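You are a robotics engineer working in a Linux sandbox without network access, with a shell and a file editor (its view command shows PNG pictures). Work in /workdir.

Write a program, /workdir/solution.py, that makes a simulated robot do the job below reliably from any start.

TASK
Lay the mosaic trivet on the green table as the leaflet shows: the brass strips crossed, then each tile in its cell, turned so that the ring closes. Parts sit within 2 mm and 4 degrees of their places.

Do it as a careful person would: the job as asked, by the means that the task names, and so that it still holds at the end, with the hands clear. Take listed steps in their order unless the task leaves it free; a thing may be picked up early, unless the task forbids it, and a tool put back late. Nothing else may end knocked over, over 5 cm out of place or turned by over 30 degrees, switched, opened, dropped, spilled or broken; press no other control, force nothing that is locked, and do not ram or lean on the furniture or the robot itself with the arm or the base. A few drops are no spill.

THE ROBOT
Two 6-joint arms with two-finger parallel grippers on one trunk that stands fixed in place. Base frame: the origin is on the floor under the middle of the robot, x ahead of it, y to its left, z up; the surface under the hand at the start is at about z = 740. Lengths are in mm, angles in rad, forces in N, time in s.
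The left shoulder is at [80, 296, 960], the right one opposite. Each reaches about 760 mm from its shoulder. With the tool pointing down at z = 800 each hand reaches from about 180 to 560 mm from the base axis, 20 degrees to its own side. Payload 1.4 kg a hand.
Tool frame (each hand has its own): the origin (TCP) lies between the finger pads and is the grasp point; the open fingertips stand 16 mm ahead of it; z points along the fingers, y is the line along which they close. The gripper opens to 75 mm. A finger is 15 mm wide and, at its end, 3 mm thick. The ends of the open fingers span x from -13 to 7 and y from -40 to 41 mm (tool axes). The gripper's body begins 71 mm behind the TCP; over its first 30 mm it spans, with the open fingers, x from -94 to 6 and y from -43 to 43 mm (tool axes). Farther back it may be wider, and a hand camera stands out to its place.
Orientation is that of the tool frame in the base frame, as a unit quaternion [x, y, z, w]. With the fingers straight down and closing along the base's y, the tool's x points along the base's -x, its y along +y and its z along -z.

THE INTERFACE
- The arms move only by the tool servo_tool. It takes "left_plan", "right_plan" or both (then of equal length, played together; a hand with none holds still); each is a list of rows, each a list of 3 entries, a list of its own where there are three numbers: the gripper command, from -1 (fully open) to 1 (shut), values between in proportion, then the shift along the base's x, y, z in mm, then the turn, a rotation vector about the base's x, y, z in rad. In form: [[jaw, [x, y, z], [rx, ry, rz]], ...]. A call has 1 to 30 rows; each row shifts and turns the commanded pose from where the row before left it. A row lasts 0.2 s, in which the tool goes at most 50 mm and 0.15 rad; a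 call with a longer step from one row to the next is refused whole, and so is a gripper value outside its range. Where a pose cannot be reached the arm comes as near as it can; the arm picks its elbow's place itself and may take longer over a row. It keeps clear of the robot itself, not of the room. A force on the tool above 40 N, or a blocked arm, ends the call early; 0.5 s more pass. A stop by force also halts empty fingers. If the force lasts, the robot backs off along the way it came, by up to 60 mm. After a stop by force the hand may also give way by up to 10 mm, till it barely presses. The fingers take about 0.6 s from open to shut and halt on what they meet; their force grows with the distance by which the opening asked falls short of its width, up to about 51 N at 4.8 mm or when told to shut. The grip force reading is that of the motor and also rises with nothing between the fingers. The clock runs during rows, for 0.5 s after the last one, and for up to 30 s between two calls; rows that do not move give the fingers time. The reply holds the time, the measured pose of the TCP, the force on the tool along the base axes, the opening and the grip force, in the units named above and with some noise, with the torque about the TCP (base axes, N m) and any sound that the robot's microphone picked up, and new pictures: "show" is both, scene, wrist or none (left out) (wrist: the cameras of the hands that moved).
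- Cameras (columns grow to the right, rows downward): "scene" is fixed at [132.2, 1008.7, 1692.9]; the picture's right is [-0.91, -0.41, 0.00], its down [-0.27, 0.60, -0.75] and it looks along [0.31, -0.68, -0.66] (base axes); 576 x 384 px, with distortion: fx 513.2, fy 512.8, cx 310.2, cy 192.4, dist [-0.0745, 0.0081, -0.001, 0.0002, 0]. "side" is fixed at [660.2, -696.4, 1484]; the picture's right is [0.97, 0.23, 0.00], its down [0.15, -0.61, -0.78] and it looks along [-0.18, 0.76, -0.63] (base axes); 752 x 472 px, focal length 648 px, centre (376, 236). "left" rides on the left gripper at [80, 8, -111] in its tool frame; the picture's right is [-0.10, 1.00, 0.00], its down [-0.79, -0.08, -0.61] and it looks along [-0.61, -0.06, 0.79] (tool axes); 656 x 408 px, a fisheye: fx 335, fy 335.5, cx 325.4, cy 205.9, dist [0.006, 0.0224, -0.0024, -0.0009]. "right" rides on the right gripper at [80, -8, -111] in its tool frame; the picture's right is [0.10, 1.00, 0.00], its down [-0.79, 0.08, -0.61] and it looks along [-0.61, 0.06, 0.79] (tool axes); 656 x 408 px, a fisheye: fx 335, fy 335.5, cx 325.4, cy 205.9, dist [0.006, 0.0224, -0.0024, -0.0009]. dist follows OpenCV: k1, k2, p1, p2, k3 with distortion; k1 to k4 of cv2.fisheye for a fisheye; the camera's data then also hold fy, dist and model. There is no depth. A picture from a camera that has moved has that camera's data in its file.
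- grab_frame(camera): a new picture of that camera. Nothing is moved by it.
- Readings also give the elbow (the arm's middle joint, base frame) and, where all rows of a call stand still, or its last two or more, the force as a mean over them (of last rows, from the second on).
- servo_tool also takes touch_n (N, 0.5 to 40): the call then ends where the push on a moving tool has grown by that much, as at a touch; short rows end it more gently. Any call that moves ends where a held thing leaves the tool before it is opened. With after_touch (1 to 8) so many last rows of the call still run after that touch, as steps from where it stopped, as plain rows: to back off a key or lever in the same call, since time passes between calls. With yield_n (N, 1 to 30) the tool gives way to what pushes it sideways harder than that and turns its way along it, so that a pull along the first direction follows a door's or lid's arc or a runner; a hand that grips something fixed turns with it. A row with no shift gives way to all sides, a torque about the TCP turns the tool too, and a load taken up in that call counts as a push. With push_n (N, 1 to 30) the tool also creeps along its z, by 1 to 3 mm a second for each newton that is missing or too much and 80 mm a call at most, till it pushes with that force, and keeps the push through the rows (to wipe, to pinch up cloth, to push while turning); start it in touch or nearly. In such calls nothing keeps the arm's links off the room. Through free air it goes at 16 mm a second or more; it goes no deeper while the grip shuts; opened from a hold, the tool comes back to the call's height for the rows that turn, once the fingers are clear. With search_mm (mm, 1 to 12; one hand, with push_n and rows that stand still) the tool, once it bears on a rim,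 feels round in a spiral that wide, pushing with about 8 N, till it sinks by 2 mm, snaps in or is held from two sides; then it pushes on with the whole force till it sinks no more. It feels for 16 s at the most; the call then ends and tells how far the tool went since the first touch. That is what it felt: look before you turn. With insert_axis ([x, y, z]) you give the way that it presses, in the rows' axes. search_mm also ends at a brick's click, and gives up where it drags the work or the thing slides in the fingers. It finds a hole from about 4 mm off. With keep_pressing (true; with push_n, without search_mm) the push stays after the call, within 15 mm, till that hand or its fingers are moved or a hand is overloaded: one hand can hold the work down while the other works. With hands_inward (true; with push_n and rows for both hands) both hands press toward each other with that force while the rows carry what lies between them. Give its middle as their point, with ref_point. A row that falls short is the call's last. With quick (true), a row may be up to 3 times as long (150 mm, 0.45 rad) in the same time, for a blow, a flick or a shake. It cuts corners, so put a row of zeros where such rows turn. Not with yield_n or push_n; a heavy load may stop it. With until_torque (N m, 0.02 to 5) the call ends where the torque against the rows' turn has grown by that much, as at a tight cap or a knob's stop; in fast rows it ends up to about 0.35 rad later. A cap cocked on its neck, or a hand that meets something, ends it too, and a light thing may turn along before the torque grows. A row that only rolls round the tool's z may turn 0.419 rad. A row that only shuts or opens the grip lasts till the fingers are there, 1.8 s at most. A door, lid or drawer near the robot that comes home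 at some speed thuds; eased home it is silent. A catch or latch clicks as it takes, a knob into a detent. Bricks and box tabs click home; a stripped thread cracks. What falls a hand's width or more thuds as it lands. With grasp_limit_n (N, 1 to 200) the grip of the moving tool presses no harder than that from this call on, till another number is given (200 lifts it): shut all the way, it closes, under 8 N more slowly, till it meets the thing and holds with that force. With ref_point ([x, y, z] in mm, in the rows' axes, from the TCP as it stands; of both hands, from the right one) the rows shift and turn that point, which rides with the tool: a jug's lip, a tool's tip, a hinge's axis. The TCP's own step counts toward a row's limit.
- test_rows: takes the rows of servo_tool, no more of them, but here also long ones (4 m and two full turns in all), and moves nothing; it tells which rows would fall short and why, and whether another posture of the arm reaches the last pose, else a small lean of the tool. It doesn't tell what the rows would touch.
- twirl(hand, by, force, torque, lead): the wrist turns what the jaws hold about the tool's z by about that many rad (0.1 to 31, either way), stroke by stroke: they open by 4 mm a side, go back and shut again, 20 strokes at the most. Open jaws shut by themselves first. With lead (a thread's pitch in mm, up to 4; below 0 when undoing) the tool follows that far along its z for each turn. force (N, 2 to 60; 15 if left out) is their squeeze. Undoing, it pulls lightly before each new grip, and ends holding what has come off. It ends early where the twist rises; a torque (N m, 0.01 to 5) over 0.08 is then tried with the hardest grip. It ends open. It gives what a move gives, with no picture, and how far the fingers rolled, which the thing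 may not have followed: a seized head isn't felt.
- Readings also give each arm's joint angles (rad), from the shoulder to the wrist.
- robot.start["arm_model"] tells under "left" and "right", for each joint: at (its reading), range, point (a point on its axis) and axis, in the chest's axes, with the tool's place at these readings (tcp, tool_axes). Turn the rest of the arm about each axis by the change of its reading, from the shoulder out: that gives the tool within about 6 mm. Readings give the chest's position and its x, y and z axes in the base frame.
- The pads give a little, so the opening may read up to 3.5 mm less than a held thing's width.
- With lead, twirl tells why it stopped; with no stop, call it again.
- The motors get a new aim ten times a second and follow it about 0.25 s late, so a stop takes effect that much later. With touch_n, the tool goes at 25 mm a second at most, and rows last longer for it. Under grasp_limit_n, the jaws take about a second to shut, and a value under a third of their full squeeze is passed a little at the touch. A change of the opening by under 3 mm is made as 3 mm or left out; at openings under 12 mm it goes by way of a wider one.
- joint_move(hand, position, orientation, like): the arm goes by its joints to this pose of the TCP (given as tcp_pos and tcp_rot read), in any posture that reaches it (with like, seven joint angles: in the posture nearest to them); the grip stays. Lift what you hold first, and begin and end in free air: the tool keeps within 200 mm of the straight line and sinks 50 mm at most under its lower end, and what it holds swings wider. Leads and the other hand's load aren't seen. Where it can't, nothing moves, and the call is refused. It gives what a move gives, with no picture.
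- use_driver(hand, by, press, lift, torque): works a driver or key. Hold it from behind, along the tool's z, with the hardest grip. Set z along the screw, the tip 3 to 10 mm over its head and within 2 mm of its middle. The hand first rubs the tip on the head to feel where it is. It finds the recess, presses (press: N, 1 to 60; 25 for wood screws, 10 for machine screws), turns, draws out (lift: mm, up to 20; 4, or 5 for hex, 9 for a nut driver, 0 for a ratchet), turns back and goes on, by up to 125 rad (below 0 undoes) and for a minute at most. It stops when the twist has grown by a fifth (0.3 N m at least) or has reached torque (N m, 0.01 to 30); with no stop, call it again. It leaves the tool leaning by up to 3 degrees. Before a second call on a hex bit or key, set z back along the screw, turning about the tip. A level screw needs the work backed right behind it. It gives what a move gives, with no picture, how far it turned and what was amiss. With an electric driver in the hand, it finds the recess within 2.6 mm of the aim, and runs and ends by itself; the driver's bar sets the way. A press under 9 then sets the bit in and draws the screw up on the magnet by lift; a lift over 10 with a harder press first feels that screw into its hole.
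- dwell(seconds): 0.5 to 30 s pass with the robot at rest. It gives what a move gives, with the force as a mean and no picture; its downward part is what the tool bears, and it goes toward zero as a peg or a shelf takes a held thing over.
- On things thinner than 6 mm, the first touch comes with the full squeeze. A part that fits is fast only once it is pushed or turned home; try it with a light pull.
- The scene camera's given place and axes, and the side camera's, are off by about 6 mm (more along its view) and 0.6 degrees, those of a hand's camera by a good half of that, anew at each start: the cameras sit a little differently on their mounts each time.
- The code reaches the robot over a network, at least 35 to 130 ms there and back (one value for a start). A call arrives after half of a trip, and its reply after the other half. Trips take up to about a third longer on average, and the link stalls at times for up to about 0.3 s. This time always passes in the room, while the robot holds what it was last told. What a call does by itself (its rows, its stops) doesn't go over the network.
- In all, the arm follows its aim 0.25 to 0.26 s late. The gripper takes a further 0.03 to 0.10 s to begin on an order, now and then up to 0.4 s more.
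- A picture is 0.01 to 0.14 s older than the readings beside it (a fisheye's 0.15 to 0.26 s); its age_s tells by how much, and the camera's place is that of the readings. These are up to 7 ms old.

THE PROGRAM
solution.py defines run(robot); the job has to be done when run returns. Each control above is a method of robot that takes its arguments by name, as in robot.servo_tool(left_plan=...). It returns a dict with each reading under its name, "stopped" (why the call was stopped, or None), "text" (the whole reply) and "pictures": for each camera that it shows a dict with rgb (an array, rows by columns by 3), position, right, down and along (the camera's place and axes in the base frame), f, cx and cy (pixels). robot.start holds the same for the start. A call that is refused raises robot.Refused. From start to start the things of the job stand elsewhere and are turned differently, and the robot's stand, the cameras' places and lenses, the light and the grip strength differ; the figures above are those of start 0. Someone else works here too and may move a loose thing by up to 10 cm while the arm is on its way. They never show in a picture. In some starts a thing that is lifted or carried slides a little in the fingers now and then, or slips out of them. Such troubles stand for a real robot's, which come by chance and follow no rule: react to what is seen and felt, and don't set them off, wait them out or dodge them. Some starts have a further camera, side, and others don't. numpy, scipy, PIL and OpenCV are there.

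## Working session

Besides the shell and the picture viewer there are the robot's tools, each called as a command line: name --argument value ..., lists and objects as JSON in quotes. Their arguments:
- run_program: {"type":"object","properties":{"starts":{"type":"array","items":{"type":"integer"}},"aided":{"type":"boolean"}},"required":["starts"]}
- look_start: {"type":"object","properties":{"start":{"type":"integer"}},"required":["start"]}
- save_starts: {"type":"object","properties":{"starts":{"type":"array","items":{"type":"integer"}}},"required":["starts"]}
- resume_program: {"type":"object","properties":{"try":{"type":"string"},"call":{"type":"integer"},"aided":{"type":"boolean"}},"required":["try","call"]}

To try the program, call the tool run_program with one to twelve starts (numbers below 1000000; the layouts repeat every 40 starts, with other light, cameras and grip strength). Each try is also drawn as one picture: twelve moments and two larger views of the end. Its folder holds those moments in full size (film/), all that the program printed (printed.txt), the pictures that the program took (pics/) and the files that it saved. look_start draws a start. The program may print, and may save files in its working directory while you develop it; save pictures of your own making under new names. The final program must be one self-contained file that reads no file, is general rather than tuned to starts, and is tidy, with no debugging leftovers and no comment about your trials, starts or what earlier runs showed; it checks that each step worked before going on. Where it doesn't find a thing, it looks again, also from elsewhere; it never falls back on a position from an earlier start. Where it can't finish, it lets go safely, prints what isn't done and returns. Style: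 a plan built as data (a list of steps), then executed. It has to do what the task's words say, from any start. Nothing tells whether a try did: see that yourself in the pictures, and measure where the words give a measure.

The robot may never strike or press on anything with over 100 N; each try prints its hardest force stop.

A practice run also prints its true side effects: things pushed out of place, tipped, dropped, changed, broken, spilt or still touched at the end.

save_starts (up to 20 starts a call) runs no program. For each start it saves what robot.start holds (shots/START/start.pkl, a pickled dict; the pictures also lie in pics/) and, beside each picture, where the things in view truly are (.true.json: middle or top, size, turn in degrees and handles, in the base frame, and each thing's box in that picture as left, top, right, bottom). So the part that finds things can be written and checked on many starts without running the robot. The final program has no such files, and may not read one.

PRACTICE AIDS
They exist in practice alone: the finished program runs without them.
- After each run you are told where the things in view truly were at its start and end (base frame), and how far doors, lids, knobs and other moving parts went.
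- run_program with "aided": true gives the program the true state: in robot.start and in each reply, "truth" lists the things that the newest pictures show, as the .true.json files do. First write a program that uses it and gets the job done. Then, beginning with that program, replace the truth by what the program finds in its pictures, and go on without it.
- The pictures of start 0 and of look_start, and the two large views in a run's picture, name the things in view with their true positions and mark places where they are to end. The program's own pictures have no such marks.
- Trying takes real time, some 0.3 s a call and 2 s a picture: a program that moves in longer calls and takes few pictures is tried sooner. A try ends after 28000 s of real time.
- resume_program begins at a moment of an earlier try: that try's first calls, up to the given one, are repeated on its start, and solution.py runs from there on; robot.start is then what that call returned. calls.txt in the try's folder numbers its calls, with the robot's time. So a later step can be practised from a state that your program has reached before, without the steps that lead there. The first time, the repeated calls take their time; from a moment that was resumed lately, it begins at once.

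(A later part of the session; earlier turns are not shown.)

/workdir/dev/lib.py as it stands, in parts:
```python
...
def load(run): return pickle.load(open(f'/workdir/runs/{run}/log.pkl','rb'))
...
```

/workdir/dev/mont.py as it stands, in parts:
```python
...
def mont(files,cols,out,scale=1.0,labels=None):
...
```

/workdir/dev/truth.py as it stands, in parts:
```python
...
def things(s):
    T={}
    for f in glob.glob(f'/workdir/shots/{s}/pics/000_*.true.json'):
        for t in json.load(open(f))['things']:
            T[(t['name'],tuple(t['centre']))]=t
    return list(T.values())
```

```bash
cd /workdir; cat src/p2_vision.py src/p3_arm.py
```

```text
# ---------------------------------------------------------------------------- pictures

def sample(image, pixels):
    """Bilinear values of an image at an array of pixel positions."""
    flat = pixels.reshape(-1, pixels.shape[-2], 2).astype(np.float32)
    values = cv2.remap(image, flat, None, cv2.INTER_LINEAR, borderMode=cv2.BORDER_CONSTANT)
    return values.reshape(pixels.shape[:-1] + image.shape[2:])


def chroma(colours):
    logs = np.log(np.asarray(colours, np.float32) + 15)
    return logs - logs.mean(-1, keepdims=True)


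class View:
    """A picture from a hand's fisheye camera, with the camera's pose and its colours evened out."""

    def __init__(self, picture, eye):
        self.eye = eye
        self.focal = np.array([picture["f"], picture["fy"]])
        self.centre = np.array([picture["cx"], picture["cy"]])
        self.lens = np.r_[np.asarray(picture["dist"], float)[::-1], 1.0]
        rgb = np.asarray(picture["rgb"], np.float32)
        self.rgb = rgb * (TABLE_COLOUR / self.table_colour(rgb)).astype(np.float32)
        self.clear = np.zeros(rgb.shape[:2], np.float32)
        self.clear[2:-2, 2:-2] = 1
        self.cache = {}

    @staticmethod
    def table_colour(rgb):
        pixels = rgb[::4, ::4].reshape(-1, 3)
        red, green, blue = pixels.T
        table = ((green > 1.03 * red) & (green < 1.35 * red) & (green > 1.05 * blue)
                 & (green < 1.5 * blue) & (green > 75) & (green < 235))
        return np.median(pixels[table], 0) if table.sum() > 150 else TABLE_COLOUR

    def pixels(self, local):
        """Where points given in the camera's axes appear."""
        radius = np.hypot(local[..., 0], local[..., 1]) + 1e-9
        angle = np.minimum(np.arctan2(radius, local[..., 2]), 1.5)
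        scale = angle * np.polyval(self.lens, angle * angle) / radius
        return local[..., :2] * scale[..., None] * self.focal + self.centre

    def project(self, points):
        return self.pixels(apply(inverse(self.eye), points))

    def mask_hand(self, mount, width):
        covered = np.zeros(self.clear.shape, np.uint8)
        for hull in Fingers(width).hulls():
            between = (hull[:, None] + hull[None]).reshape(-1, 3) / 2
            corners = np.round(self.pixels(apply(inverse(mount), between))).astype(np.int32)
            cv2.fillConvexPoly(covered, cv2.convexHull(corners), 1)
        self.clear[cv2.dilate(covered, np.ones((7, 7), np.uint8)) > 0] = 0

    def look(self, name, blur=0.0):
        """An image that is higher where the picture has the named look, in units of a clear step."""
        if (name, blur) not in self.cache:
            self.cache[name, blur] = (cv2.GaussianBlur(self.look(name), (0, 0), blur) if blur
                                      else self.sharp_look(name).astype(np.float32))
        return self.cache[name, blur]

    def sharp_look(self, name):
        if name == "dark":
            return -np.log(self.rgb.max(2) + 25) / 0.35
        if name == "white":
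            return np.log(self.rgb.min(2) + 25) / 0.35
        if name == "brass":
            red, green, blue = np.moveaxis(chroma(self.rgb), 2, 0)
            return (np.minimum(red, green) - blue) / 0.25
        return -np.linalg.norm(chroma(self.rgb) - chroma(TILES[name][2]), axis=2) / 0.2

    def steps(self, looks, pixels, normals, blur):
        """How much more the inner side of each edge point has its look than the outer, from -1 to 1."""
        reach = normals * (0.7 + blur)
        result = np.zeros(pixels.shape[:-1])
        for name in np.unique(looks):
            mine = looks == name
            image, at = self.look(name, blur), pixels[..., mine, :]
            result[..., mine] = sample(image, at + reach[mine]) - sample(image, at - reach[mine])
        return np.tanh(result) * (sample(self.clear, pixels + reach) * sample(self.clear, pixels - reach) > 0.99)


# ---------------------------------------------------------------------------- fitting

# A fitted pose, what the picture tells about it (an inverse covariance), the share of the
# visible outline that was met by edges, and the share of the outline that was visible.
Fit = namedtuple("Fit", "pose information support visible")
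Outline = namedtuple("Outline", "edges pixels normals slopes")


def outline(view, body, where, boxes):
    """The body's edges as they would appear, with each point's motion across its edge."""
    local = inverse(view.eye) @ where
    edges = body.edges(inverse(local)[:3, 3])
    edges = chosen(edges, ~hidden_by(boxes, view.eye[:3, 3], apply(where, edges.points)))
    pixels = view.pixels(apply(local, edges.points))
    motion = np.stack([view.pixels(apply(local, edges.points + 0.1 * axis)) - pixels
                       for axis in np.eye(3)], 2) / 0.1
    normals = unit(np.einsum("nij,nj->ni", motion, edges.along))[:, ::-1] * (1, -1)
    across = np.einsum("ni,nij->nj", normals, motion)
    side = np.where((across * edges.inward).sum(1) < 0, -1.0, 1.0)[:, None]
    across *= side
    return Outline(edges, pixels, normals * side, np.c_[across, np.cross(edges.points, across)])


def search(view, body, where, covariance, boxes):
    """The pose near the given one whose outline best parts the looks, found from coarse to fine."""
    edges, pixels, normals, slopes = outline(view, body, where, boxes)
    size = np.array(view.clear.shape[::-1])
    near = np.flatnonzero((np.abs(pixels - size / 2) < size / 2 + 30).all(1))
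    if len(near) < 6:
        return where
    near = near[::1 + len(near) // 160]
    edges, normals, slopes = chosen(edges, near), normals[near], slopes[near]
    metric = slopes.T @ slopes / len(near)
    wander = np.sqrt(np.trace(metric @ covariance))
    blurs = [blur for blur in (4.0, 2.0, 1.0) if blur < wander / 2] or [1.0]
    prior = np.linalg.inv(covariance)
    local = inverse(view.eye) @ where
    random = np.random.default_rng(0)
    steps = random.normal(size=(int(np.clip(80 * wander, 200, 1200)), 6)) @ np.linalg.cholesky(covariance).T
    steps[0] = 0
    for blur, stride in product(blurs, (1.0, 0.5)):
        turns = local[:3, :3] @ Rotation.from_rotvec(steps[:, 3:]).as_matrix()
        points = edges.points @ turns.transpose(0, 2, 1) + apply(local, steps[:, :3])[:, None]
        score = view.steps(edges.looks, view.pixels(points), normals, blur) @ edges.weights
        score = score / edges.weights.sum() - 0.004 * np.einsum("ki,ij,kj->k", steps, prior, steps)
        best = steps[np.argsort(-score)[:10]]
        scatter = np.linalg.cholesky(np.linalg.inv(4 * prior + metric / (0.6 * blur * stride) ** 2))
        steps = np.vstack([best, np.repeat(best, 20, 0) + random.normal(size=(200, 6)) @ scatter.T])
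    return stepped(where, best[0])


def nearest_edges(view, shape, reach):
    """For each outline point: how far inward the picture's edge lies, and whether there is one."""
    offsets = np.arange(-reach - 2.5, reach + 2.6, 0.5)
    line = shape.pixels[:, None] + offsets[:, None] * shape.normals[:, None]
    along = shape.normals[:, None, ::-1] * (1, -1)
    profile = np.mean([sample(view.rgb, line + side * along) for side in (-1, 0, 1)], 0)
    slope = ndimage.gaussian_filter1d(profile, 1.3, axis=1, order=1)
    strength = np.sqrt(slope ** 2 @ (0.3, 0.5, 0.2))[:, 4:-4]
    offsets, line = offsets[5:-5], line[:, 5:-5]
    before, peak, after = strength[:, :-2], strength[:, 1:-1], strength[:, 2:]
    agrees = view.steps(shape.edges.looks, line.swapaxes(0, 1), shape.normals, 0.5).T
    merit = ((peak >= before) & (peak > after) & (peak > 1.5) & (agrees > 0.05)) * (
        np.sqrt(peak) * (0.3 + agrees) * np.exp(-0.5 * (offsets / reach) ** 2))
    at = np.arange(len(merit)), merit.argmax(1)
    bend = np.minimum(before[at] - 2 * peak[at] + after[at], -1e-6)
    return offsets[at[1]] + np.clip(0.25 * (before[at] - after[at]) / bend, -0.5, 0.5), merit[at] > 0


def fit(view, body, expected, covariance, boxes=(), start=None):
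    """Fit a body's pose to a picture, given where it is expected and how surely."""
    where = search(view, body, expected, covariance, boxes) if start is None else start
    prior = np.linalg.inv(covariance)
    for reach in (3.0, 2.0, 1.5, 1.5):
        shape = outline(view, body, where, boxes)
        visible = (sample(view.clear, shape.pixels[None])[0] > 0.99) if len(shape.pixels) else np.zeros(0)
        if visible.sum() < 6:
            return Fit(expected, np.zeros((6, 6)), 0.0, 0.0)
        offsets, found = nearest_edges(view, shape, reach)
        # Blur widens whatever is bright, so each look gets an unknown common offset.
        widening = shape.edges.looks[:, None] == np.unique(shape.edges.looks)
        slopes = np.c_[shape.slopes, widening]
        weights = shape.edges.weights * found / 0.3 ** 2 / max(1.0, found.sum() / 40)
        stiffness = np.eye(slopes.shape[1]) / 0.3 ** 2
        stiffness[:6, :6] = prior
        pull = np.r_[prior @ step_between(where, expected), np.zeros(widening.shape[1])]
        errors = offsets
        for _ in range(4):
            weighted = slopes.T * weights / (1 + (errors / (0.35 * reach)) ** 2)
            normal = weighted @ slopes + stiffness
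            step = np.linalg.solve(normal, weighted @ offsets + pull)
            errors = offsets - slopes @ step
        where = stepped(where, step[:6])
    information = np.linalg.inv(np.linalg.inv(normal)[:6, :6]) - prior
    whole = len(body.edges(apply(inverse(where), view.eye[:3, 3])).points)
    return Fit(where, information, (found & (np.abs(errors) < 0.8))[visible].mean(), visible.sum() / whole)


# ---------------------------------------------------------------------------- arms

HANDS = ("left", "right")
TURNING_JOINTS = [0, 1, 3, 4, 5, 6]
DOWN = pose(axes=np.diag([-1.0, 1.0, -1.0]))
FINGERTIP = np.array([6.3, 0.0, 16.0])


def hand_pose(place, yaw, lean):
    """The tool at a place, heading along yaw with its fingers leaning forward (degrees)."""
    return pose(place) @ spin(np.radians(yaw)) @ spin(np.radians(lean), (0, -1, 0)) @ DOWN


class Arm:
    """An arm's geometry, its calibration and its last readings."""

    def __init__(self, start, hand):
        self.hand = hand
        self.side = 1 if hand == "left" else -1
        model = start["arm_model"][hand]
        chest = pose(start["chest position"], squared_up(np.transpose(start["chest axes"])))
        self.rest = np.array(model["at"])[TURNING_JOINTS]
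        self.limits = np.array(model["range"])[TURNING_JOINTS].T
        self.pivots = apply(chest, np.array(model["point"])[TURNING_JOINTS])
        self.axes = unit(np.array(model["axis"])[TURNING_JOINTS] @ chest[:3, :3].T)
        self.rest_tool = chest @ pose(model["tcp"], squared_up(np.transpose(model["tool_axes"])))
        self.errors = np.zeros(9)
        self.correction = np.eye(4)
        self.read(start)
        self.command = self.reading
        self.jaw = -1.0
        picture = start["pictures"][hand]
        axes = squared_up(np.transpose([picture["right"], picture["down"], picture["along"]]))
        self.mount = inverse(self.reading) @ pose(picture["position"], axes)
        self.held = None
        self.grip = None

    def read(self, reply):
        self.joints = np.array(reply[f"{self.hand}_joint angles"])[TURNING_JOINTS]
        self.reading = pose(reply[f"{self.hand}_tcp_pos"],
                            Rotation.from_quat(reply[f"{self.hand}_tcp_rot"]).as_matrix())
        self.width = reply[f"{self.hand}_width"]

    def forward(self, joints):
        """The tool's pose at these joint angles, and how each joint shifts and turns it."""
        link = np.eye(4)
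        pivots, axes = np.empty((2, 6, 3))
        for index, angle in enumerate(joints - self.rest):
            pivots[index], axes[index] = apply(link, self.pivots[index]), link[:3, :3] @ self.axes[index]
            swing = turn(self.axes[index] * angle)
            link = link @ pose(self.pivots[index] - swing @ self.pivots[index], swing)
        tool = link @ self.rest_tool
        return tool, np.vstack([np.cross(axes, tool[:3, 3] - pivots).T, axes.T])

    def calibrated(self, joints):
        """The same for joints that read so, given the errors of their zeros and of the arm's foot."""
        tool, jacobian = self.forward(joints + self.errors[:6])
        return pose(self.errors[6:]) @ tool, jacobian

    def tool_at(self, joints):
        return self.calibrated(joints)[0]

    @property
    def tool(self):
        return self.correction @ self.tool_at(self.joints)

    def solve(self, target, seed=None):
        """Joint readings that put the tool at the target, and by how much they miss it."""
        if seed is None:
            offset = target[:3, 3] - 167 * target[:3, 2] - self.pivots[0]
            seed = np.array([self.axes[0, 2] * np.arctan2(offset[1], offset[0]), 0.7, 1.5, 0.7, 1.57, 0.0])
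        joints, scale = seed.copy(), np.array([1, 1, 1, 200, 200, 200.0])
        for _ in range(30):
            tool, jacobian = self.calibrated(joints)
            error, jacobian = world_step(tool, target) * scale, jacobian * scale[:, None]
            step = np.linalg.solve(jacobian.T @ jacobian + 30 * np.eye(6), jacobian.T @ error)
            moved = np.clip(joints + step * min(1, 0.5 / (np.abs(step).max() + 1e-9)), *self.limits)
            moved[2] = max(moved[2], 0.35)
            joints, change = moved, np.abs(moved - joints).max()
            if change < 1e-4:
                break
        return joints, np.linalg.norm(error)
```

```bash
cd /workdir; cat src/p4_world.py dev/lib.py dev/sv.py dev/t2.py dev/base.py dev/ex6.py
```

```text
# ---------------------------------------------------------------------------- finding things

ZERO_SPREAD = np.array([0.015, 0.03, 0.04, 0.06, 0.025, 0.045])
PLAY_SPREAD = np.array([0.005, 0.003, 0.004, 0.004, 0.005, 0.007])


class Grid:
    """A lattice over the table, for pictures redrawn as if seen from straight above."""

    def __init__(self, step, low=(130, -620), high=(880, 560)):
        self.step, self.low = step, np.array(low, float)
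        self.places = np.stack(np.meshgrid(*(np.arange(a, b, step) for a, b in zip(low, high)),
                                           indexing="ij"), 2)

    def points(self, height):
        return np.dstack([self.places, np.full(self.places.shape[:2], height)])

    def index(self, points):
        cells = np.round((points[..., :2] - self.low) / self.step).astype(int)
        return tuple(np.clip(cells[..., axis], 0, self.places.shape[axis] - 1) for axis in range(2))

    def stencil(self, radius, angle):
        """Coordinates, in axes turned by the angle, of the lattice points round a centre."""
        span = np.arange(-round(radius / self.step), round(radius / self.step) + 1) * self.step
        x, y = np.meshgrid(span, span, indexing="ij")
        return x * np.cos(angle) + y * np.sin(angle), y * np.cos(angle) - x * np.sin(angle)

    def peaks(self, scores, angles, least, apart):
        """Local maxima over place and angle as (score, x, y, angle), best first."""
        best = np.max(scores, 0)
        tops = (best > least) & (best == ndimage.maximum_filter(best, round(2 * apart / self.step) + 1))
        return sorted(((best[i, j], *self.places[i, j], angles[np.argmax([s[i, j] for s in scores])])
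                       for i, j in np.argwhere(tops)), reverse=True)


def correlate(image, kernel):
    return cv2.filter2D(image, -1, kernel.astype(np.float32), borderType=cv2.BORDER_CONSTANT)


def frame_candidates(view, table):
    """Places where the picture shows a dark square ring of the frame's size."""
    grid, angles = Grid(4), np.radians(np.arange(-45, 45, 5))
    pixels = view.project(grid.points(table + CORK_HEIGHT + WALL_HEIGHT - 2))
    clear = sample(view.clear, pixels)
    dark = sample((view.rgb.max(2) < 0.55 * TABLE_COLOUR[1]).astype(np.float32), pixels) * clear
    dark = cv2.GaussianBlur(dark, (0, 0), 0.8)
    scores = []
    for angle in angles:
        radius = np.max(np.abs(grid.stencil(148, angle)), 0)
        ring, beside = np.abs(radius - 84) < 5, np.abs(np.abs(radius - 84) - 17) < 4
        scores.append(correlate(dark, ring / ring.sum() - beside / beside.sum()))
    return grid.peaks(scores, angles, 0.25, 40)[:2]


def handle_evidence(view, frame):
    """How much each of the frame's four sides seems to carry the ring handle."""
    around = np.linspace(-2, 2, 16)
    circle = np.c_[np.cos(around), np.sin(around), np.zeros(16)]
    evidence = []
    for quarter in range(4):
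        middle = frame @ spin(quarter * np.pi / 2) @ pose((HANDLE_MIDDLE, 0, WALL_HEIGHT - 2))
        pixels = view.project(apply(middle, [circle * (HANDLE_RADIUS + more) for more in (-4, 12)]))
        ring, outside = sample(view.look("dark"), pixels)
        clear = sample(view.clear, pixels).min(0) > 0.99
        evidence.append((np.tanh(ring - outside) * clear).sum())
    return np.array(evidence)


def tile_candidates(view, table, grid, patterns=PATTERNS):
    """Places where a tile's pattern shows, as (score, pattern, pose)."""
    pixels = view.project(grid.points(table + 2 * TILE_HALF[2]))
    clear = sample(view.clear, pixels)
    light = np.minimum(sample(cv2.GaussianBlur(view.rgb.min(2), (0, 0), 0.8), pixels), 220) * clear
    scores, angles = {pattern: [] for pattern in patterns}, {pattern: [] for pattern in patterns}
    for angle in np.radians(np.arange(0, 90, 15)):
        x, y = grid.stencil(35, angle)
        inside = np.maximum(np.abs(x), np.abs(y)) < 24
        mean, square, seen = (correlate(image, inside / inside.sum()) for image in (light, light ** 2, clear))
        scale = (seen > 0.9) / np.sqrt((np.maximum(square - mean ** 2, 0) + 150) * inside.sum())
        for pattern in patterns:
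            white = cv2.GaussianBlur(np.kron(stones(pattern), np.ones((4, 4))), (0, 0), 1.5)
            kernel = ndimage.map_coordinates(white, 25.5 - 4 * np.array([x, y]) / STONE, order=1, mode="nearest")
            kernel = (kernel - kernel[inside].mean()) * inside
            for quarter in range(1 if pattern == "centre" else 4):
                scores[pattern].append(correlate(light, np.rot90(kernel, quarter) / np.linalg.norm(kernel)) * scale)
                angles[pattern].append(angle + quarter * np.pi / 2)
    found = [(score, pattern, pose((x, y, table + TILE_HALF[2])) @ spin(angle)) for pattern in patterns
             for score, x, y, angle in grid.peaks(scores[pattern], angles[pattern], 0.66, 14)]
    return sorted(found, key=lambda candidate: -candidate[0])


def tile_colour(view, pattern, where):
    """The tile with this pattern whose colour is nearest to what shows there, and how far off that is."""
    plain = ndimage.binary_erosion(~stones(pattern), border_value=pattern == "centre")
    points = np.array([((6 - row) * STONE, (6 - column) * STONE, TILE_HALF[2])
                       for row, column in np.argwhere(plain)])
    seen = np.median(sample(view.rgb, view.project(apply(where, points))[None])[0], 0)
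    distances = {}
    for name, (its_pattern, _, colour) in TILES.items():
        if its_pattern == pattern:
            # Light scales a colour, and sheen adds white to it.
            mix = np.c_[colour, np.full(3, 100.0)]
            amounts = np.linalg.solve(mix.T @ mix + np.diag([600, 400]), mix.T @ seen + (600, 0))
            distances[name] = np.sqrt(np.sum((mix @ amounts - seen) ** 2) + 600 * (amounts[0] - 1) ** 2
                                      + 400 * min(amounts[1], 0) ** 2 * 9)
    name = min(distances, key=distances.get)
    return name, distances[name]


def strip_candidates(views, table, grid):
    """Places where the pictures show a brass line of a strip's length, as (score, pose)."""
    points = grid.points(table + 9)
    total, weight = np.zeros((2, *points.shape[:2]), np.float32)
    for view in views:
        pixels, way = view.project(points), view.eye[:3, 3] - points
        share = sample(view.clear, pixels) * (200 * way[..., 2] / (way ** 2).sum(2)) ** 4
        total += share * np.clip(sample(view.look("brass"), pixels) - 0.6, 0, 1.5)
        weight += share
    brass = total / (weight + 1e-4)
    angles = np.radians(np.arange(-90, 90, 3))
    scores = []
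    for angle in angles:
        x, y = grid.stencil(96, angle)
        line = np.clip(4 - np.abs(y), 0, 2) * (np.abs(x) < 82)
        ends = (np.abs(y) < 4) * (np.abs(np.abs(x) - 90) < 4)
        flanks = [(np.abs(side * y - 13) < 3) * (np.abs(x) < 82) for side in (-1, 1)]
        middle = correlate(brass, line / line.sum() - 0.1 * ends / ends.sum())
        scores.append(middle - np.maximum(*(correlate(brass, flank / flank.sum()) for flank in flanks)))
    found = []
    for score, x, y, angle in grid.peaks(scores, angles, 0.2, 10):
        where = pose((x, y, table + 9)) @ spin(angle)
        line = apply(where, np.outer(np.linspace(-80, 80, 17), (1, 0, 0)))
        shared = [(np.abs(apply(inverse(other), line)[:, :2]) < (88, 9)).all(1).sum() for _, other in found]
        if max(shared, default=0) < 6:
            found.append((score, where))
    return found


class World:
    """What is known of the table, the frame and the parts, and the arms' calibration."""

    def __init__(self, start):
        self.arms = {hand: Arm(start, hand) for hand in HANDS}
        self.table = 740.0
        self.frame = Frame()
        self.tiles = {colour: Tile(colour) for colour in TILES}
        self.strips = []
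        self.covariance = self.first_covariance()

    def first_covariance(self):
        """Doubt about each arm's errors and the frame's pose. Mid-table, a tool's place reads nearly true."""
        blocks = []
        for arm in self.arms.values():
            jacobian = arm.calibrated(arm.solve(hand_pose((450, 260 * arm.side, 860), 0, 0))[0])[1]
            causes = np.diag(np.r_[ZERO_SPREAD, 5, 5, 5])
            causes[6:, :6] = -jacobian[:3] * ZERO_SPREAD
            blocks.append(causes @ causes.T)
        return block_diag(*blocks, spread(40, 0.1, 10, height=2))

    def boxes(self, without=None):
        """Everything known that can hide something else."""
        loose = [part for part in [*self.tiles.values(), *self.strips]
                 if part.pose is not None and part.seat is None and part is not without]
        return ([(self.frame.pose @ where, half) for where, half in self.frame.boxes()]
                + [(part.pose, part.half) for part in loose])

    def frame_sensitivity(self, arm, joints):
        """How the frame's apparent pose depends on the filter's state, and its scatter from joint play."""
        tool, jacobian = arm.calibrated(joints)
        lever, axes = self.frame.pose[:3, 3] - tool[:3, 3], self.frame.pose[:3, :3]
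        by_joints = -np.vstack([axes.T @ (jacobian[:3] + np.cross(jacobian[3:].T, lever).T),
                                axes.T @ jacobian[3:]])
        by_arm = np.c_[by_joints, np.vstack([-axes.T, np.zeros((3, 3))])]
        sensitivity = np.hstack([by_arm * (hand == arm.hand) for hand in HANDS] + [np.eye(6)])
        return sensitivity, by_joints * PLAY_SPREAD ** 2 @ by_joints.T + spread(0.5, 0.1, 0.1)

    def calibrate(self, arm, joints, view, seen):
        """Take in a fit of the frame: refine the joint offsets and the frame's pose, and place the camera."""
        sensitivity, scatter = self.frame_sensitivity(arm, joints)
        expected = sensitivity @ self.covariance @ sensitivity.T + scatter
        weight = seen.information @ np.linalg.inv(expected @ seen.information + np.eye(6))
        gain = self.covariance @ sensitivity.T @ weight
        surprise = step_between(self.frame.pose, seen.pose)
        change = gain @ surprise
        self.covariance = self.covariance - gain @ sensitivity @ self.covariance
        self.covariance = (self.covariance + self.covariance.T) / 2
        for index, hand in enumerate(HANDS):
            self.arms[hand].errors = self.arms[hand].errors + change[9 * index:9 * index + 9]
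        apparent = stepped(self.frame.pose, expected @ weight @ surprise)
        self.frame.pose = stepped(self.frame.pose, change[18:])
        self.table = self.frame.pose[2, 3] - CORK_HEIGHT
        view.eye = self.frame.pose @ inverse(apparent) @ view.eye
        return surprise @ weight @ surprise

import sys,pickle,time,glob,os
sys.path.insert(0,'/workdir/dev')
from mont import *
import truth
for _f in sorted(glob.glob('/workdir/src/p[0-9]*.py')): exec(compile(open(_f).read(),_f,'exec'))
np.set_printoptions(suppress=True,linewidth=200,precision=2)
def load(run): return pickle.load(open(f'/workdir/runs/{run}/log.pkl','rb'))
def overlay(view,body,where,boxes=(),im=None,z=2):
    if im is None: im=cv2.resize(np.clip(view.rgb[...,::-1]*(0.6+0.4*view.clear[...,None]),0,255).astype(np.uint8),None,fx=z,fy=z,interpolation=cv2.INTER_CUBIC)
    sh=outline(view,body,where,boxes)
    if not len(sh.pixels): return im
    o,f=nearest_edges(view,sh,1.5)
    for p,oo,ff in zip(sh.pixels,o,f):
        q=(p+.5)*z-.5
        if abs(q).max()<5000: cv2.circle(im,(int(q[0]*8),int(q[1]*8)),8,(255,255,0) if ff and abs(oo)<.9 else (255,0,255),-1,cv2.LINE_AA,3)
    return im
from lib import *
def survey(s,verbose=True):
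    fn=f'/tmp/sv{s}.pkl'
    log=load(f'009_start{s}');W=World(log[0][2]);shots=[]
    for l in log[1:]:
        for h in HANDS:
            a=W.arms[h];a.read(l[2]);shots.append((a,a.joints,View(l[2]['pictures'][h],a.mount)))
    for a in W.arms.values():
        fs=[fit(v,Fingers(75.05),np.eye(4),spread(3.5,.3,.3)) for b,q,v in shots if b is a]
        a.mount=inverse(stepped(np.eye(4),np.median([step_between(np.eye(4),f.pose) for f in fs],0)))@a.mount
    C=[]
    for a,q,v in shots:
        v.mask_hand(a.mount,75);v.eye=a.tool_at(q)@a.mount;C.append(frame_candidates(v,740))
    order=np.argsort([-c[0][0] if c else 0 for c in C]);rel={};ev=0;eyes=[v.eye for a,q,v in shots]
    for rnd in range(2):
      W.covariance=W.first_covariance()
      for i in order:
        a,q,v=shots[i];old=eyes[i];v.eye=a.tool_at(q)@a.mount;f=None
        if W.frame.pose is not None:
            H,S=W.frame_sensitivity(a,q);f=fit(v,W.frame,W.frame.pose,H@W.covariance@H.T+S if rnd==0 else 4*S);how='pred'
        if (f is None or f.support<.7) and C[i]:
            sc,x,y,an=C[i][0];seed=v.eye@inverse(old)@pose((x,y,752))@spin(an)
            f=fit(v,W.frame,seed,spread(6,3,3,12));how='tmpl'
            if W.frame.pose is None: W.frame.pose=pose((x,y,752))@spin(an)
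        chi=-1
        if f.support>.7 and f.visible>.25: chi=W.calibrate(a,q,v,f);rel[i]=inverse(W.frame.pose)@v.eye;ev=ev+handle_evidence(v,W.frame.pose)
        if verbose: print(s,i,a.hand,how,np.round(C[i][0][0],2) if C[i] else 0,'sup %.2f vis %.2f chi %.1f'%(f.support,f.visible,chi))
    for i,(a,q,v) in enumerate(shots): v.eye=W.frame.pose@rel[i] if i in rel else a.tool_at(q)@a.mount
    sc=np.r_[[1000]*6,1,1,1]
    print(s,W.frame.pose[:3,3].round(1),np.degrees(heading(W.frame.pose)).round(1),len(rel),ev.round(),(W.arms['left'].errors*sc).round(),(W.arms['right'].errors*sc).round())
    W.rel=rel;return W,shots,log
from sv import *
ALL={}
for s in (0,7,19,20,26,5,12,16,23,25):
    W,shots,log=survey(s,False);ALL[s]=(W,shots)
    t0=time.time();res={}
    for i,(a,q,v) in enumerate(shots):
        c=v.eye[:3,3];g=Grid(2.5,c[:2]-[130,300],c[:2]+[380,300])
        for sc,pat,P in tile_candidates(v,W.table,g)[:12]:
            name,d=tile_colour(v,pat,P)
            if d>35 or any(j==i and np.linalg.norm(f.pose[:2,3]-P[:2,3])<40 for L in res.values() for j,_,_,f in L): continue
            f=fit(v,W.tiles[name],P,spread(2.5,1,5,3),W.boxes())
            if f.support>.6: res.setdefault(name,[]).append((i,sc,d,f))
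    t1=time.time()
    print('  tiles',round(t1-t0,1),{n:(len(L),round(float(np.ptp([x[3].pose[:2,3] for x in L],axis=0).max()))) for n,L in res.items()})
    C=strip_candidates([v for a,q,v in shots],W.table,Grid(2,(150,-600),(820,500)))
    print('  strips',round(time.time()-t1,1),[(round(float(sc),2),*P[:2,3].round().tolist(),round(np.degrees(heading(P)))) for sc,P in C[:9]])
    for a,q,v in shots: v.cache={}
    pickle.dump((W,shots,res,C),open(f'/tmp/sv{s}.pkl','wb'));del ALL[s]
import pickle, time
import numpy as np, cv2
from scipy.spatial.transform import Rotation as Rot

def rv(v): return Rot.from_rotvec(v).as_matrix()
def logr(R): return Rot.from_matrix(R).as_rotvec()
DOWN=np.array([[-1.,0,0],[0,1,0],[0,0,-1]])
def tool_rot(yaw,lean=0.,side=0.):
    "heading yaw (deg), fingers leaning forward by lean (deg)"
    return rv([0,0,np.radians(yaw)])@rv([np.radians(side),0,0])@rv([0,-np.radians(lean),0])@DOWN

class Kin:
    IDX=[0,1,3,4,5,6]
    def __init__(s,start,hand):
        m=start['arm_model'][hand]
        C=np.array(start['chest axes']).T; c=np.array(start['chest position'])
        s.q0=np.array(m['at'])[s.IDX]; s.lim=np.array(m['range'])[s.IDX]
        s.pt=np.array(m['point'])[s.IDX]@C.T+c
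        ax=np.array(m['axis'])[s.IDX]@C.T; s.ax=ax/np.linalg.norm(ax,axis=1)[:,None]
        s.p0=C@np.array(m['tcp'])+c
        u,_,v=np.linalg.svd(C@np.array(m['tool_axes']).T); s.R0=u@v
    def fk(s,q,jac=False):
        R=np.eye(3);t=np.zeros(3);A=[];P=[]
        for i in range(6):
            A.append(R@s.ax[i]);P.append(R@s.pt[i]+t)
            Ri=cv2.Rodrigues(s.ax[i]*(q[i]-s.q0[i]))[0]
            t=R@(s.pt[i]-Ri@s.pt[i])+t;R=R@Ri
        p=R@s.p0+t;R=R@s.R0
        if not jac: return p,R
        A=np.array(A);P=np.array(P)
        return p,R,np.vstack([np.cross(A,p-P).T,A.T]),P,A
    def ik(s,p,R,q=None,n=60):
        q=(s.q0 if q is None else q).copy()
        W=np.array([1,1,1,200,200,200.])
        for _ in range(n):
            pp,RR,J,_,_=s.fk(q,True)
            e=np.r_[p-pp,logr(R@RR.T)]*W
            if np.linalg.norm(e)<0.05: break
            J=J*W[:,None]
            dq=np.linalg.solve(J.T@J+25*np.eye(6),J.T@e)
            dq*=min(1,0.4/np.abs(dq).max())
            q=np.clip(q+dq,s.lim[:,0],s.lim[:,1])
        return q,np.linalg.norm(e)

class Ex:
    def __init__(s,robot):
        s.r=robot;s.log=[('start',{},robot.start)];s.last=robot.start
        s.cmd={h:s.pose(h) for h in('left','right')};s.jaw={'left':-1,'right':-1}
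    def pose(s,h): return np.array(s.last[h+'_tcp_pos']),Rot.from_quat(s.last[h+'_tcp_rot']).as_matrix()
    def call(s,name,**k):
        r=getattr(s.r,name)(**k)
        s.log.append((name,k,r))
        if 'left_tcp_pos' in r: s.last=r
        return r
    def move(s,h,p=None,R=None,jaw=None,step=40,hold=0,n=None,**k):
        p0,R0=s.cmd[h]
        p=p0 if p is None else np.array(p,float);R=R0 if R is None else R
        if jaw is not None: s.jaw[h]=jaw
        d=p-p0;w=logr(R@R0.T)
        n=n or int(max(1,np.ceil(np.linalg.norm(d)/step),np.ceil(np.linalg.norm(w)/0.13)))
        rows=[[s.jaw[h],(d/n).tolist(),(w/n).tolist()]]*n+[[s.jaw[h],[0,0,0],[0,0,0]]]*hold
        r=s.call('servo_tool',**{h+'_plan':rows},**k)
        s.cmd[h]=(p,R)
        pp,RR=s.pose(h)
        print(len(s.log)-1,h,'t',r['time'],'cmd',p.round(1),'err',(pp-p).round(1),np.degrees(logr(RR@R.T)).round(2),'F',r[h+'_wrist_force'],'w',r[h+'_width'],r[h+'_gripper_force'],r['stopped'])
        return r
    def save(s): pickle.dump(s.log,open('log.pkl','wb'))
def both(e,L,R,**k):
    P={'left':L,'right':R};n=1;D={}
    for h in P:
        p0,R0=e.cmd[h];p=np.array(P[h][:3],float);Rr=tool_rot(*P[h][3:])
        D[h]=(p-p0,logr(Rr@R0.T));e.cmd[h]=(p,Rr)
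        n=max(n,int(np.ceil(np.linalg.norm(D[h][0])/35)),int(np.ceil(np.linalg.norm(D[h][1])/0.12)))
    rows={h+'_plan':[[-1,(D[h][0]/n).tolist(),(D[h][1]/n).tolist()]]*n+[[-1,[0,0,0],[0,0,0]]]*2 for h in P}
    r=e.call('servo_tool',show='wrist',**rows)
    err=max(np.linalg.norm(e.pose(h)[0]-e.cmd[h][0]) for h in P)
    if r['stopped'] or err>20: print(len(e.log),err,r['stopped'])
def run(robot):
    e=Ex(robot)
    try:
        V=[(280,340,920,0,-17),(440,350,920,0,0),(560,300,900,-10,20),(540,90,900,-20,22),(420,70,910,-10,2),(270,90,910,-20,-12)]
        for i in range(6):
            r=V[5-i];both(e,V[i],(r[0],-r[1],r[2],-r[3],r[4]))
    finally: e.save()
```

View /workdir/start0/pics/000_side.png

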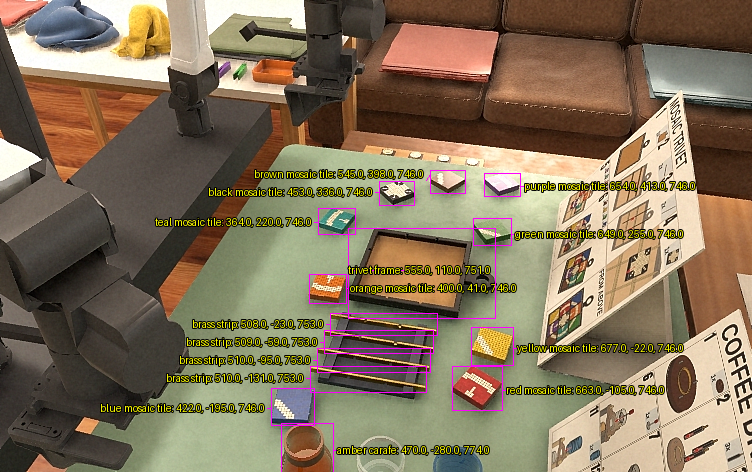

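```bash
cd /workdir; cat dev/mont.py dev/truth.py; ls runs runs/009_start0 | head -50; ls /tmp/sv*.pkl; python -c "
import json;d=json.load(open('shots/0/pics/000_scene.true.json'));print(json.dumps(d)[:2500])"
```

```text
import sys,cv2,numpy as np
def mont(files,cols,out,scale=1.0,labels=None):
    ims=[cv2.imread(f) if isinstance(f,str) else f for f in files]
    ims=[i for i in ims if i is not None]
    h=max(i.shape[0] for i in ims);w=max(i.shape[1] for i in ims)
    rows=(len(ims)+cols-1)//cols
    M=np.zeros((rows*h,cols*w,3),np.uint8)
    for k,i in enumerate(ims):
        r,c=divmod(k,cols);M[r*h:r*h+i.shape[0],c*w:c*w+i.shape[1]]=i
        if labels: cv2.putText(M,str(labels[k]),(c*w+3,r*h+16),0,0.55,(0,255,255),2)
    if scale!=1: M=cv2.resize(M,None,fx=scale,fy=scale,interpolation=cv2.INTER_CUBIC if scale>1 else cv2.INTER_AREA)
    cv2.imwrite(out,M)
def plot(series,title='',size=(420,560),dots=True):
    "series: list of (x,y)"
    H,W=size;im=np.full((H,W,3),255,np.uint8)
    X=np.concatenate([s[0] for s in series]);Y=np.concatenate([s[1] for s in series])
    x0,x1,y0,y1=X.min(),X.max()+1e-9,Y.min(),Y.max()+1e-9
    f=lambda x,y:(int(40+(x-x0)/(x1-x0)*(W-50)),int(H-25-(y-y0)/(y1-y0)*(H-50)))
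    def ticks(a,b):
        st=10**np.floor(np.log10((b-a)/3));st*=5 if (b-a)/st>20 else 2 if (b-a)/st>9 else 1
        return np.arange(np.ceil(a/st)*st,b,st)
    for t in ticks(x0,x1): cv2.line(im,f(t,y0),f(t,y1),(225,)*3);cv2.putText(im,'%g'%round(t,4),(f(t,y0)[0]-8,H-8),0,.4,(0,0,0))
    for t in ticks(y0,y1): cv2.line(im,f(x0,t),f(x1,t),(225,)*3);cv2.putText(im,'%g'%round(t,4),(2,f(x0,t)[1]+4),0,.4,(0,0,0))
    for (x,y),c in zip(series,[(0,0,0),(255,0,0),(0,0,255),(0,160,0),(200,0,200),(0,160,200)]*5):
        P=[f(a,b) for a,b in zip(x,y)];cv2.polylines(im,[np.array(P)],False,c,1,cv2.LINE_AA)
        if dots:
            for p in P: cv2.circle(im,p,2,c,-1)
    cv2.putText(im,title,(45,16),0,.55,(0,0,0),1);return im
import json,glob,os
def things(s):
    T={}
    for f in glob.glob(f'/workdir/shots/{s}/pics/000_*.true.json'):
        for t in json.load(open(f))['things']:
            T[(t['name'],tuple(t['centre']))]=t
    return list(T.values())
runs:
003_start7
004_start0
005_start18
006_start0
007_start0
008_start18
009_start0
009_start12
009_start16
009_start19
009_start20
009_start23
009_start25
009_start26
009_start5
009_start7

runs/009_start0:
calls.txt
film
film.png
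log.pkl
pics
printed.txt
solution.py
/tmp/sv0.pkl
/tmp/sv12.pkl
/tmp/sv16.pkl
/tmp/sv19.pkl
/tmp/sv20.pkl
/tmp/sv23.pkl
/tmp/sv25.pkl
/tmp/sv26.pkl
/tmp/sv5.pkl
/tmp/sv7.pkl
{"time_s": 0.0, "things": [{"name": "brass strip", "centre": [508.0, -23.0, 753.0], "size": [167.0, 3.0, 10.0], "yaw": 1.0, "tilt": 0, "foot_top_z": [748.0, 758.0], "box": [308, 169, 360, 183]}, {"name": "brass strip", "centre": [509.0, -59.0, 753.0], "size": [167.0, 3.0, 10.0], "yaw": 1.0, "tilt": 0, "foot_top_z": [748.0, 758.0], "box": [314, 162, 338, 171]}, {"name": "brass strip", "centre": [510.0, -95.0, 753.0], "size": [167.0, 3.0, 10.0], "yaw": 1.0, "tilt": 180, "foot_top_z": [748.0, 758.0], "box": [318, 155, 340, 163]}, {"name": "brass strip", "centre": [510.0, -131.0, 753.0], "size": [167.0, 3.0, 10.0], "yaw": 1.0, "tilt": 180, "foot_top_z": [748.0, 758.0], "box": [323, 147, 342, 155]}, {"name": "blue mosaic tile", "centre": [422.0, -195.0, 746.0], "size": [50.0, 50.0, 13.0], "yaw": -80.0, "tilt": 0, "foot_top_z": [740.0, 753.0], "box": [382, 145, 394, 155]}, {"name": "orange mosaic tile", "centre": [400.0, 41.0, 746.0], "size": [50.0, 50.0, 13.0], "yaw": -178.0, "tilt": 0, "foot_top_z": [740.0, 753.0], "box": [354, 204, 364, 212]}, {"name": "green mosaic tile", "centre": [649.0, 255.0, 746.0], "size": [50.0, 50.0, 13.0], "yaw": 33.0, "tilt": 0, "foot_top_z": [740.0, 753.0], "box": [233, 221, 254, 241]}, {"name": "red mosaic tile", "centre": [663.0, -105.0, 746.0], "size": [50.0, 50.0, 13.0], "yaw": -116.0, "tilt": 0, "foot_top_z": [740.0, 753.0], "box": [287, 141, 310, 158]}, {"name": "black mosaic tile", "centre": [453.0, 336.0, 746.0], "size": [50.0, 50.0, 13.0], "yaw": -44.0, "tilt": 0, "foot_top_z": [740.0, 753.0], "box": [287, 266, 316, 291]}, {"name": "teal mosaic tile", "centre": [364.0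, 220.0, 746.0], "size": [50.0, 50.0, 13.0], "yaw": 168.0, "tilt": 0, "foot_top_z": [740.0, 753.0], "box": [341, 243, 370, 268]}, {"name": "yellow mosaic tile", "centre": [677.0, -22.0, 746.0], "size": [50.0, 50.0, 13.0], "yaw": 170.0, "tilt": 0, "foot_top_z": [740.0, 753.0], "box": [270, 155, 294, 173]}, {"name": "purple mosaic tile", "centre": [654.0, 413.0, 746.0], "size": [50.0, 50.0, 13.0], "yaw": 131.0, "tilt": 0, "foot_top_z": [740.0, 753.0], "box": [196, 263, 221, 287]}, {"name": "brown mosaic tile", "centre": [545.0, 398.0, 746.0], "size": [50.0, 50.0, 13.0], "yaw": 56.0, "tilt": 0, "foot_top_z": [740.0, 753.0], "box": [237, 272, 268, 300]}, {"name": "amber carafe", "centre": [470.0, -280.0, 774.0], "size": [64.0, 64.0, 68.0], "yaw": -90.0, "tilt": 0, "foot_top_z": [740.0, 808.0], "box": [383, 119, 389, 139]}, {"name": "walnut ring", "centre": [510.0
```

```bash
cd /workdir/dev; cat > gaps.py <<'E'
from lib import *
import collections
names=collections.Counter();R=[]
def corners(t,n=12):
    h=np.array(t['size'][:2])/2;a=np.radians(t['yaw']);s=np.linspace(-1,1,n)
    p=np.r_[np.c_[s,s*0+1],np.c_[s,s*0-1],np.c_[s*0+1,s],np.c_[s*0-1,s]]*h
    return p@np.array([[np.cos(a),np.sin(a)],[-np.sin(a),np.cos(a)]])+t['centre'][:2]
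for s in range(30):
    T=truth.things(s)
    if not T: continue
    for t in T: names[(t['name'] if 'tile' not in t['name'] else 'tile',tuple(t['size']))]+=1
    parts=[t for t in T if 'tile' in t['name'] or 'strip' in t['name']]
    for p in parts:
        for o in T:
            if o is p or o['centre'][2]>900 or o['centre'][2]<735: continue
            if 'strip' in p['name'] and ('strip' in o['name'] or 'rack' in o['name']) and p['centre'][2]>750: continue
            d=np.linalg.norm(corners(p,30)[:,None]-corners(o,30)[None],axis=2).min()
            R.append((round(d),s,'tile' if 'tile' in p['name'] else 'strip','tile' if 'tile' in o['name'] else o['name']))
print([(k,v) for k,v in names.items()])
by=collections.defaultdict(list)
for d,s,a,b in sorted(R): by[a,b].append((d,s))
for k,v in by.items():
    if v[0][0]<90: print(k,v[:8])
E
python gaps.py; python - <<'E'
import sys;sys.path.insert(0,'/workdir/dev')
from mont import *
import glob
f=sorted(glob.glob('/workdir/runs/008_start18/pics/*right.png'));print(len(f),[x[-14:-10] for x in f])
E
```

```text
[(('brass strip', (167.0, 3.0, 10.0)), 100), (('tile', (50.0, 50.0, 13.0)), 225), (('amber carafe', (64.0, 64.0, 68.0)), 25), (('walnut ring', (127.0, 114.0, 10.0)), 20), (('trivet frame', (178.0, 227.0, 22.0)), 14), (('grounds glass', (56.0, 56.0, 68.0)), 8), (('strip holder', (132.0, 140.0, 14.0)), 8)]
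('strip', 'brass strip') [(1, 8), (1, 19), (2, 2), (2, 2), (2, 2), (2, 7), (2, 7), (2, 8)]
('strip', 'trivet frame') [(5, 20), (18, 18), (22, 7), (23, 24), (29, 28), (32, 8), (35, 17), (40, 10)]
('tile', 'trivet frame') [(5, 29), (6, 2), (8, 17), (11, 28), (13, 9), (14, 7), (15, 0), (16, 0)]
('tile', 'tile') [(15, 26), (15, 26), (17, 21), (17, 21), (18, 14), (18, 14), (21, 3), (21, 3)]
('strip', 'tile') [(17, 6), (18, 13), (21, 28), (23, 1), (24, 11), (27, 4), (27, 17), (28, 14)]
('tile', 'brass strip') [(17, 6), (18, 13), (21, 28), (23, 1), (24, 11), (27, 4), (27, 17), (28, 14)]
('tile', 'grounds glass') [(17, 15), (19, 1), (25, 11), (31, 14), (70, 15), (83, 14), (83, 26), (93, 3)]
('strip', 'grounds glass') [(19, 13), (47, 13), (58, 26), (82, 13), (92, 6), (94, 26), (107, 1), (107, 11)]
('tile', 'amber carafe') [(21, 11), (24, 4), (27, 14), (30, 0), (40, 24), (42, 1), (43, 15), (98, 18)]
('strip', 'strip holder') [(21, 18), (21, 21), (22, 27), (29, 8), (31, 7), (31, 10), (32, 7), (37, 8)]
('strip', 'amber carafe') [(27, 7), (39, 20), (40, 8), (48, 29), (54, 13), (54, 26), (59, 10), (59, 21)]
('tile', 'strip holder') [(31, 8), (40, 18), (50, 19), (65, 10), (76, 7), (83, 10), (93, 2), (94, 27)]
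32 ['/000', '/005', '/006', '/007', '/008', '/011', '/013', '/016', '/018', '/021', '/023', '/024', '/025', '/027', '/028', '/029', '/032', '/034', '/035', '/037', '/038', '/039', '/040', '/043', '/045', '/048', '/051', '/052', '/054', '/055', '/056', '/057']
```

```bash
cd /workdir/dev; cat > lay.py <<'E'
from lib import *
def draw(s):
    im=np.full((330,480,3),255,np.uint8);f=lambda p:(int(240-p[1]*.42),int(330-(p[0]-100)*.42))
    for t in truth.things(s):
        h=np.array(t['size'][:2])/2;a=np.radians(t['yaw'])
        p=np.array([[1,1],[1,-1],[-1,-1],[-1,1]])*h@np.array([[np.cos(a),np.sin(a)],[-np.sin(a),np.cos(a)]])+t['centre'][:2]
        c=(0,0,255) if 'strip' in t['name'] and 'holder' not in t['name'] else (0,140,0) if 'tile' in t['name'] else (0,0,0)
        if c==(0,0,255) and t['tilt']>100:c=(255,0,0)
        cv2.polylines(im,[np.array([f(q) for q in p])],True,c,1,cv2.LINE_AA)
    for y in (296,-296): cv2.circle(im,f((100,y)),4,(0,0,0),-1)
    return im
S=[2,7,8,19,20,13,18,11,21]
mont([draw(s) for s in S],3,'/workdir/view/lay.png',labels=S)
E
python lay.py
```

```text
(no output)
```

View /workdir/view/lay.png

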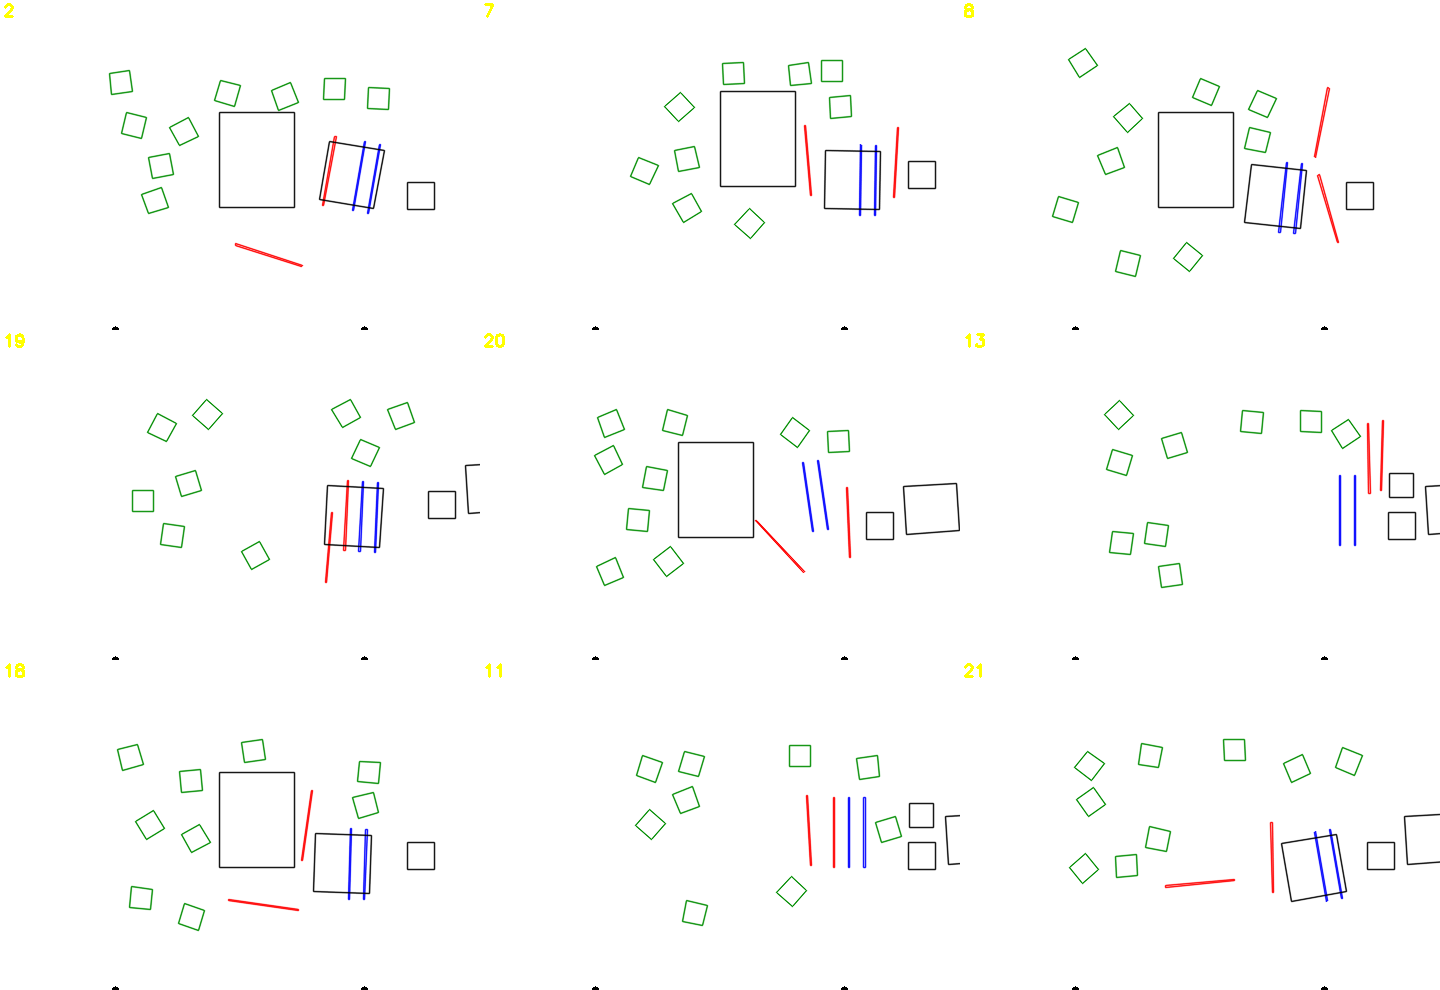

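```bash
cd /workdir/dev; cat > v1.py <<'E'
from lib import *
ims=[];L=[]
for s in (7,5):
    W,shots,res,C=pickle.load(open(f'/tmp/sv{s}.pkl','rb'))
    for i in (7,9,11):
        a,q,v=shots[i];ims.append(np.clip(v.rgb[::-1,::-1,::-1],0,255).astype(np.uint8));L.append((s,i))
mont(ims,3,'/workdir/view/a.png',0.8,L)
E
python v1.py
```

```text
(no output)
```

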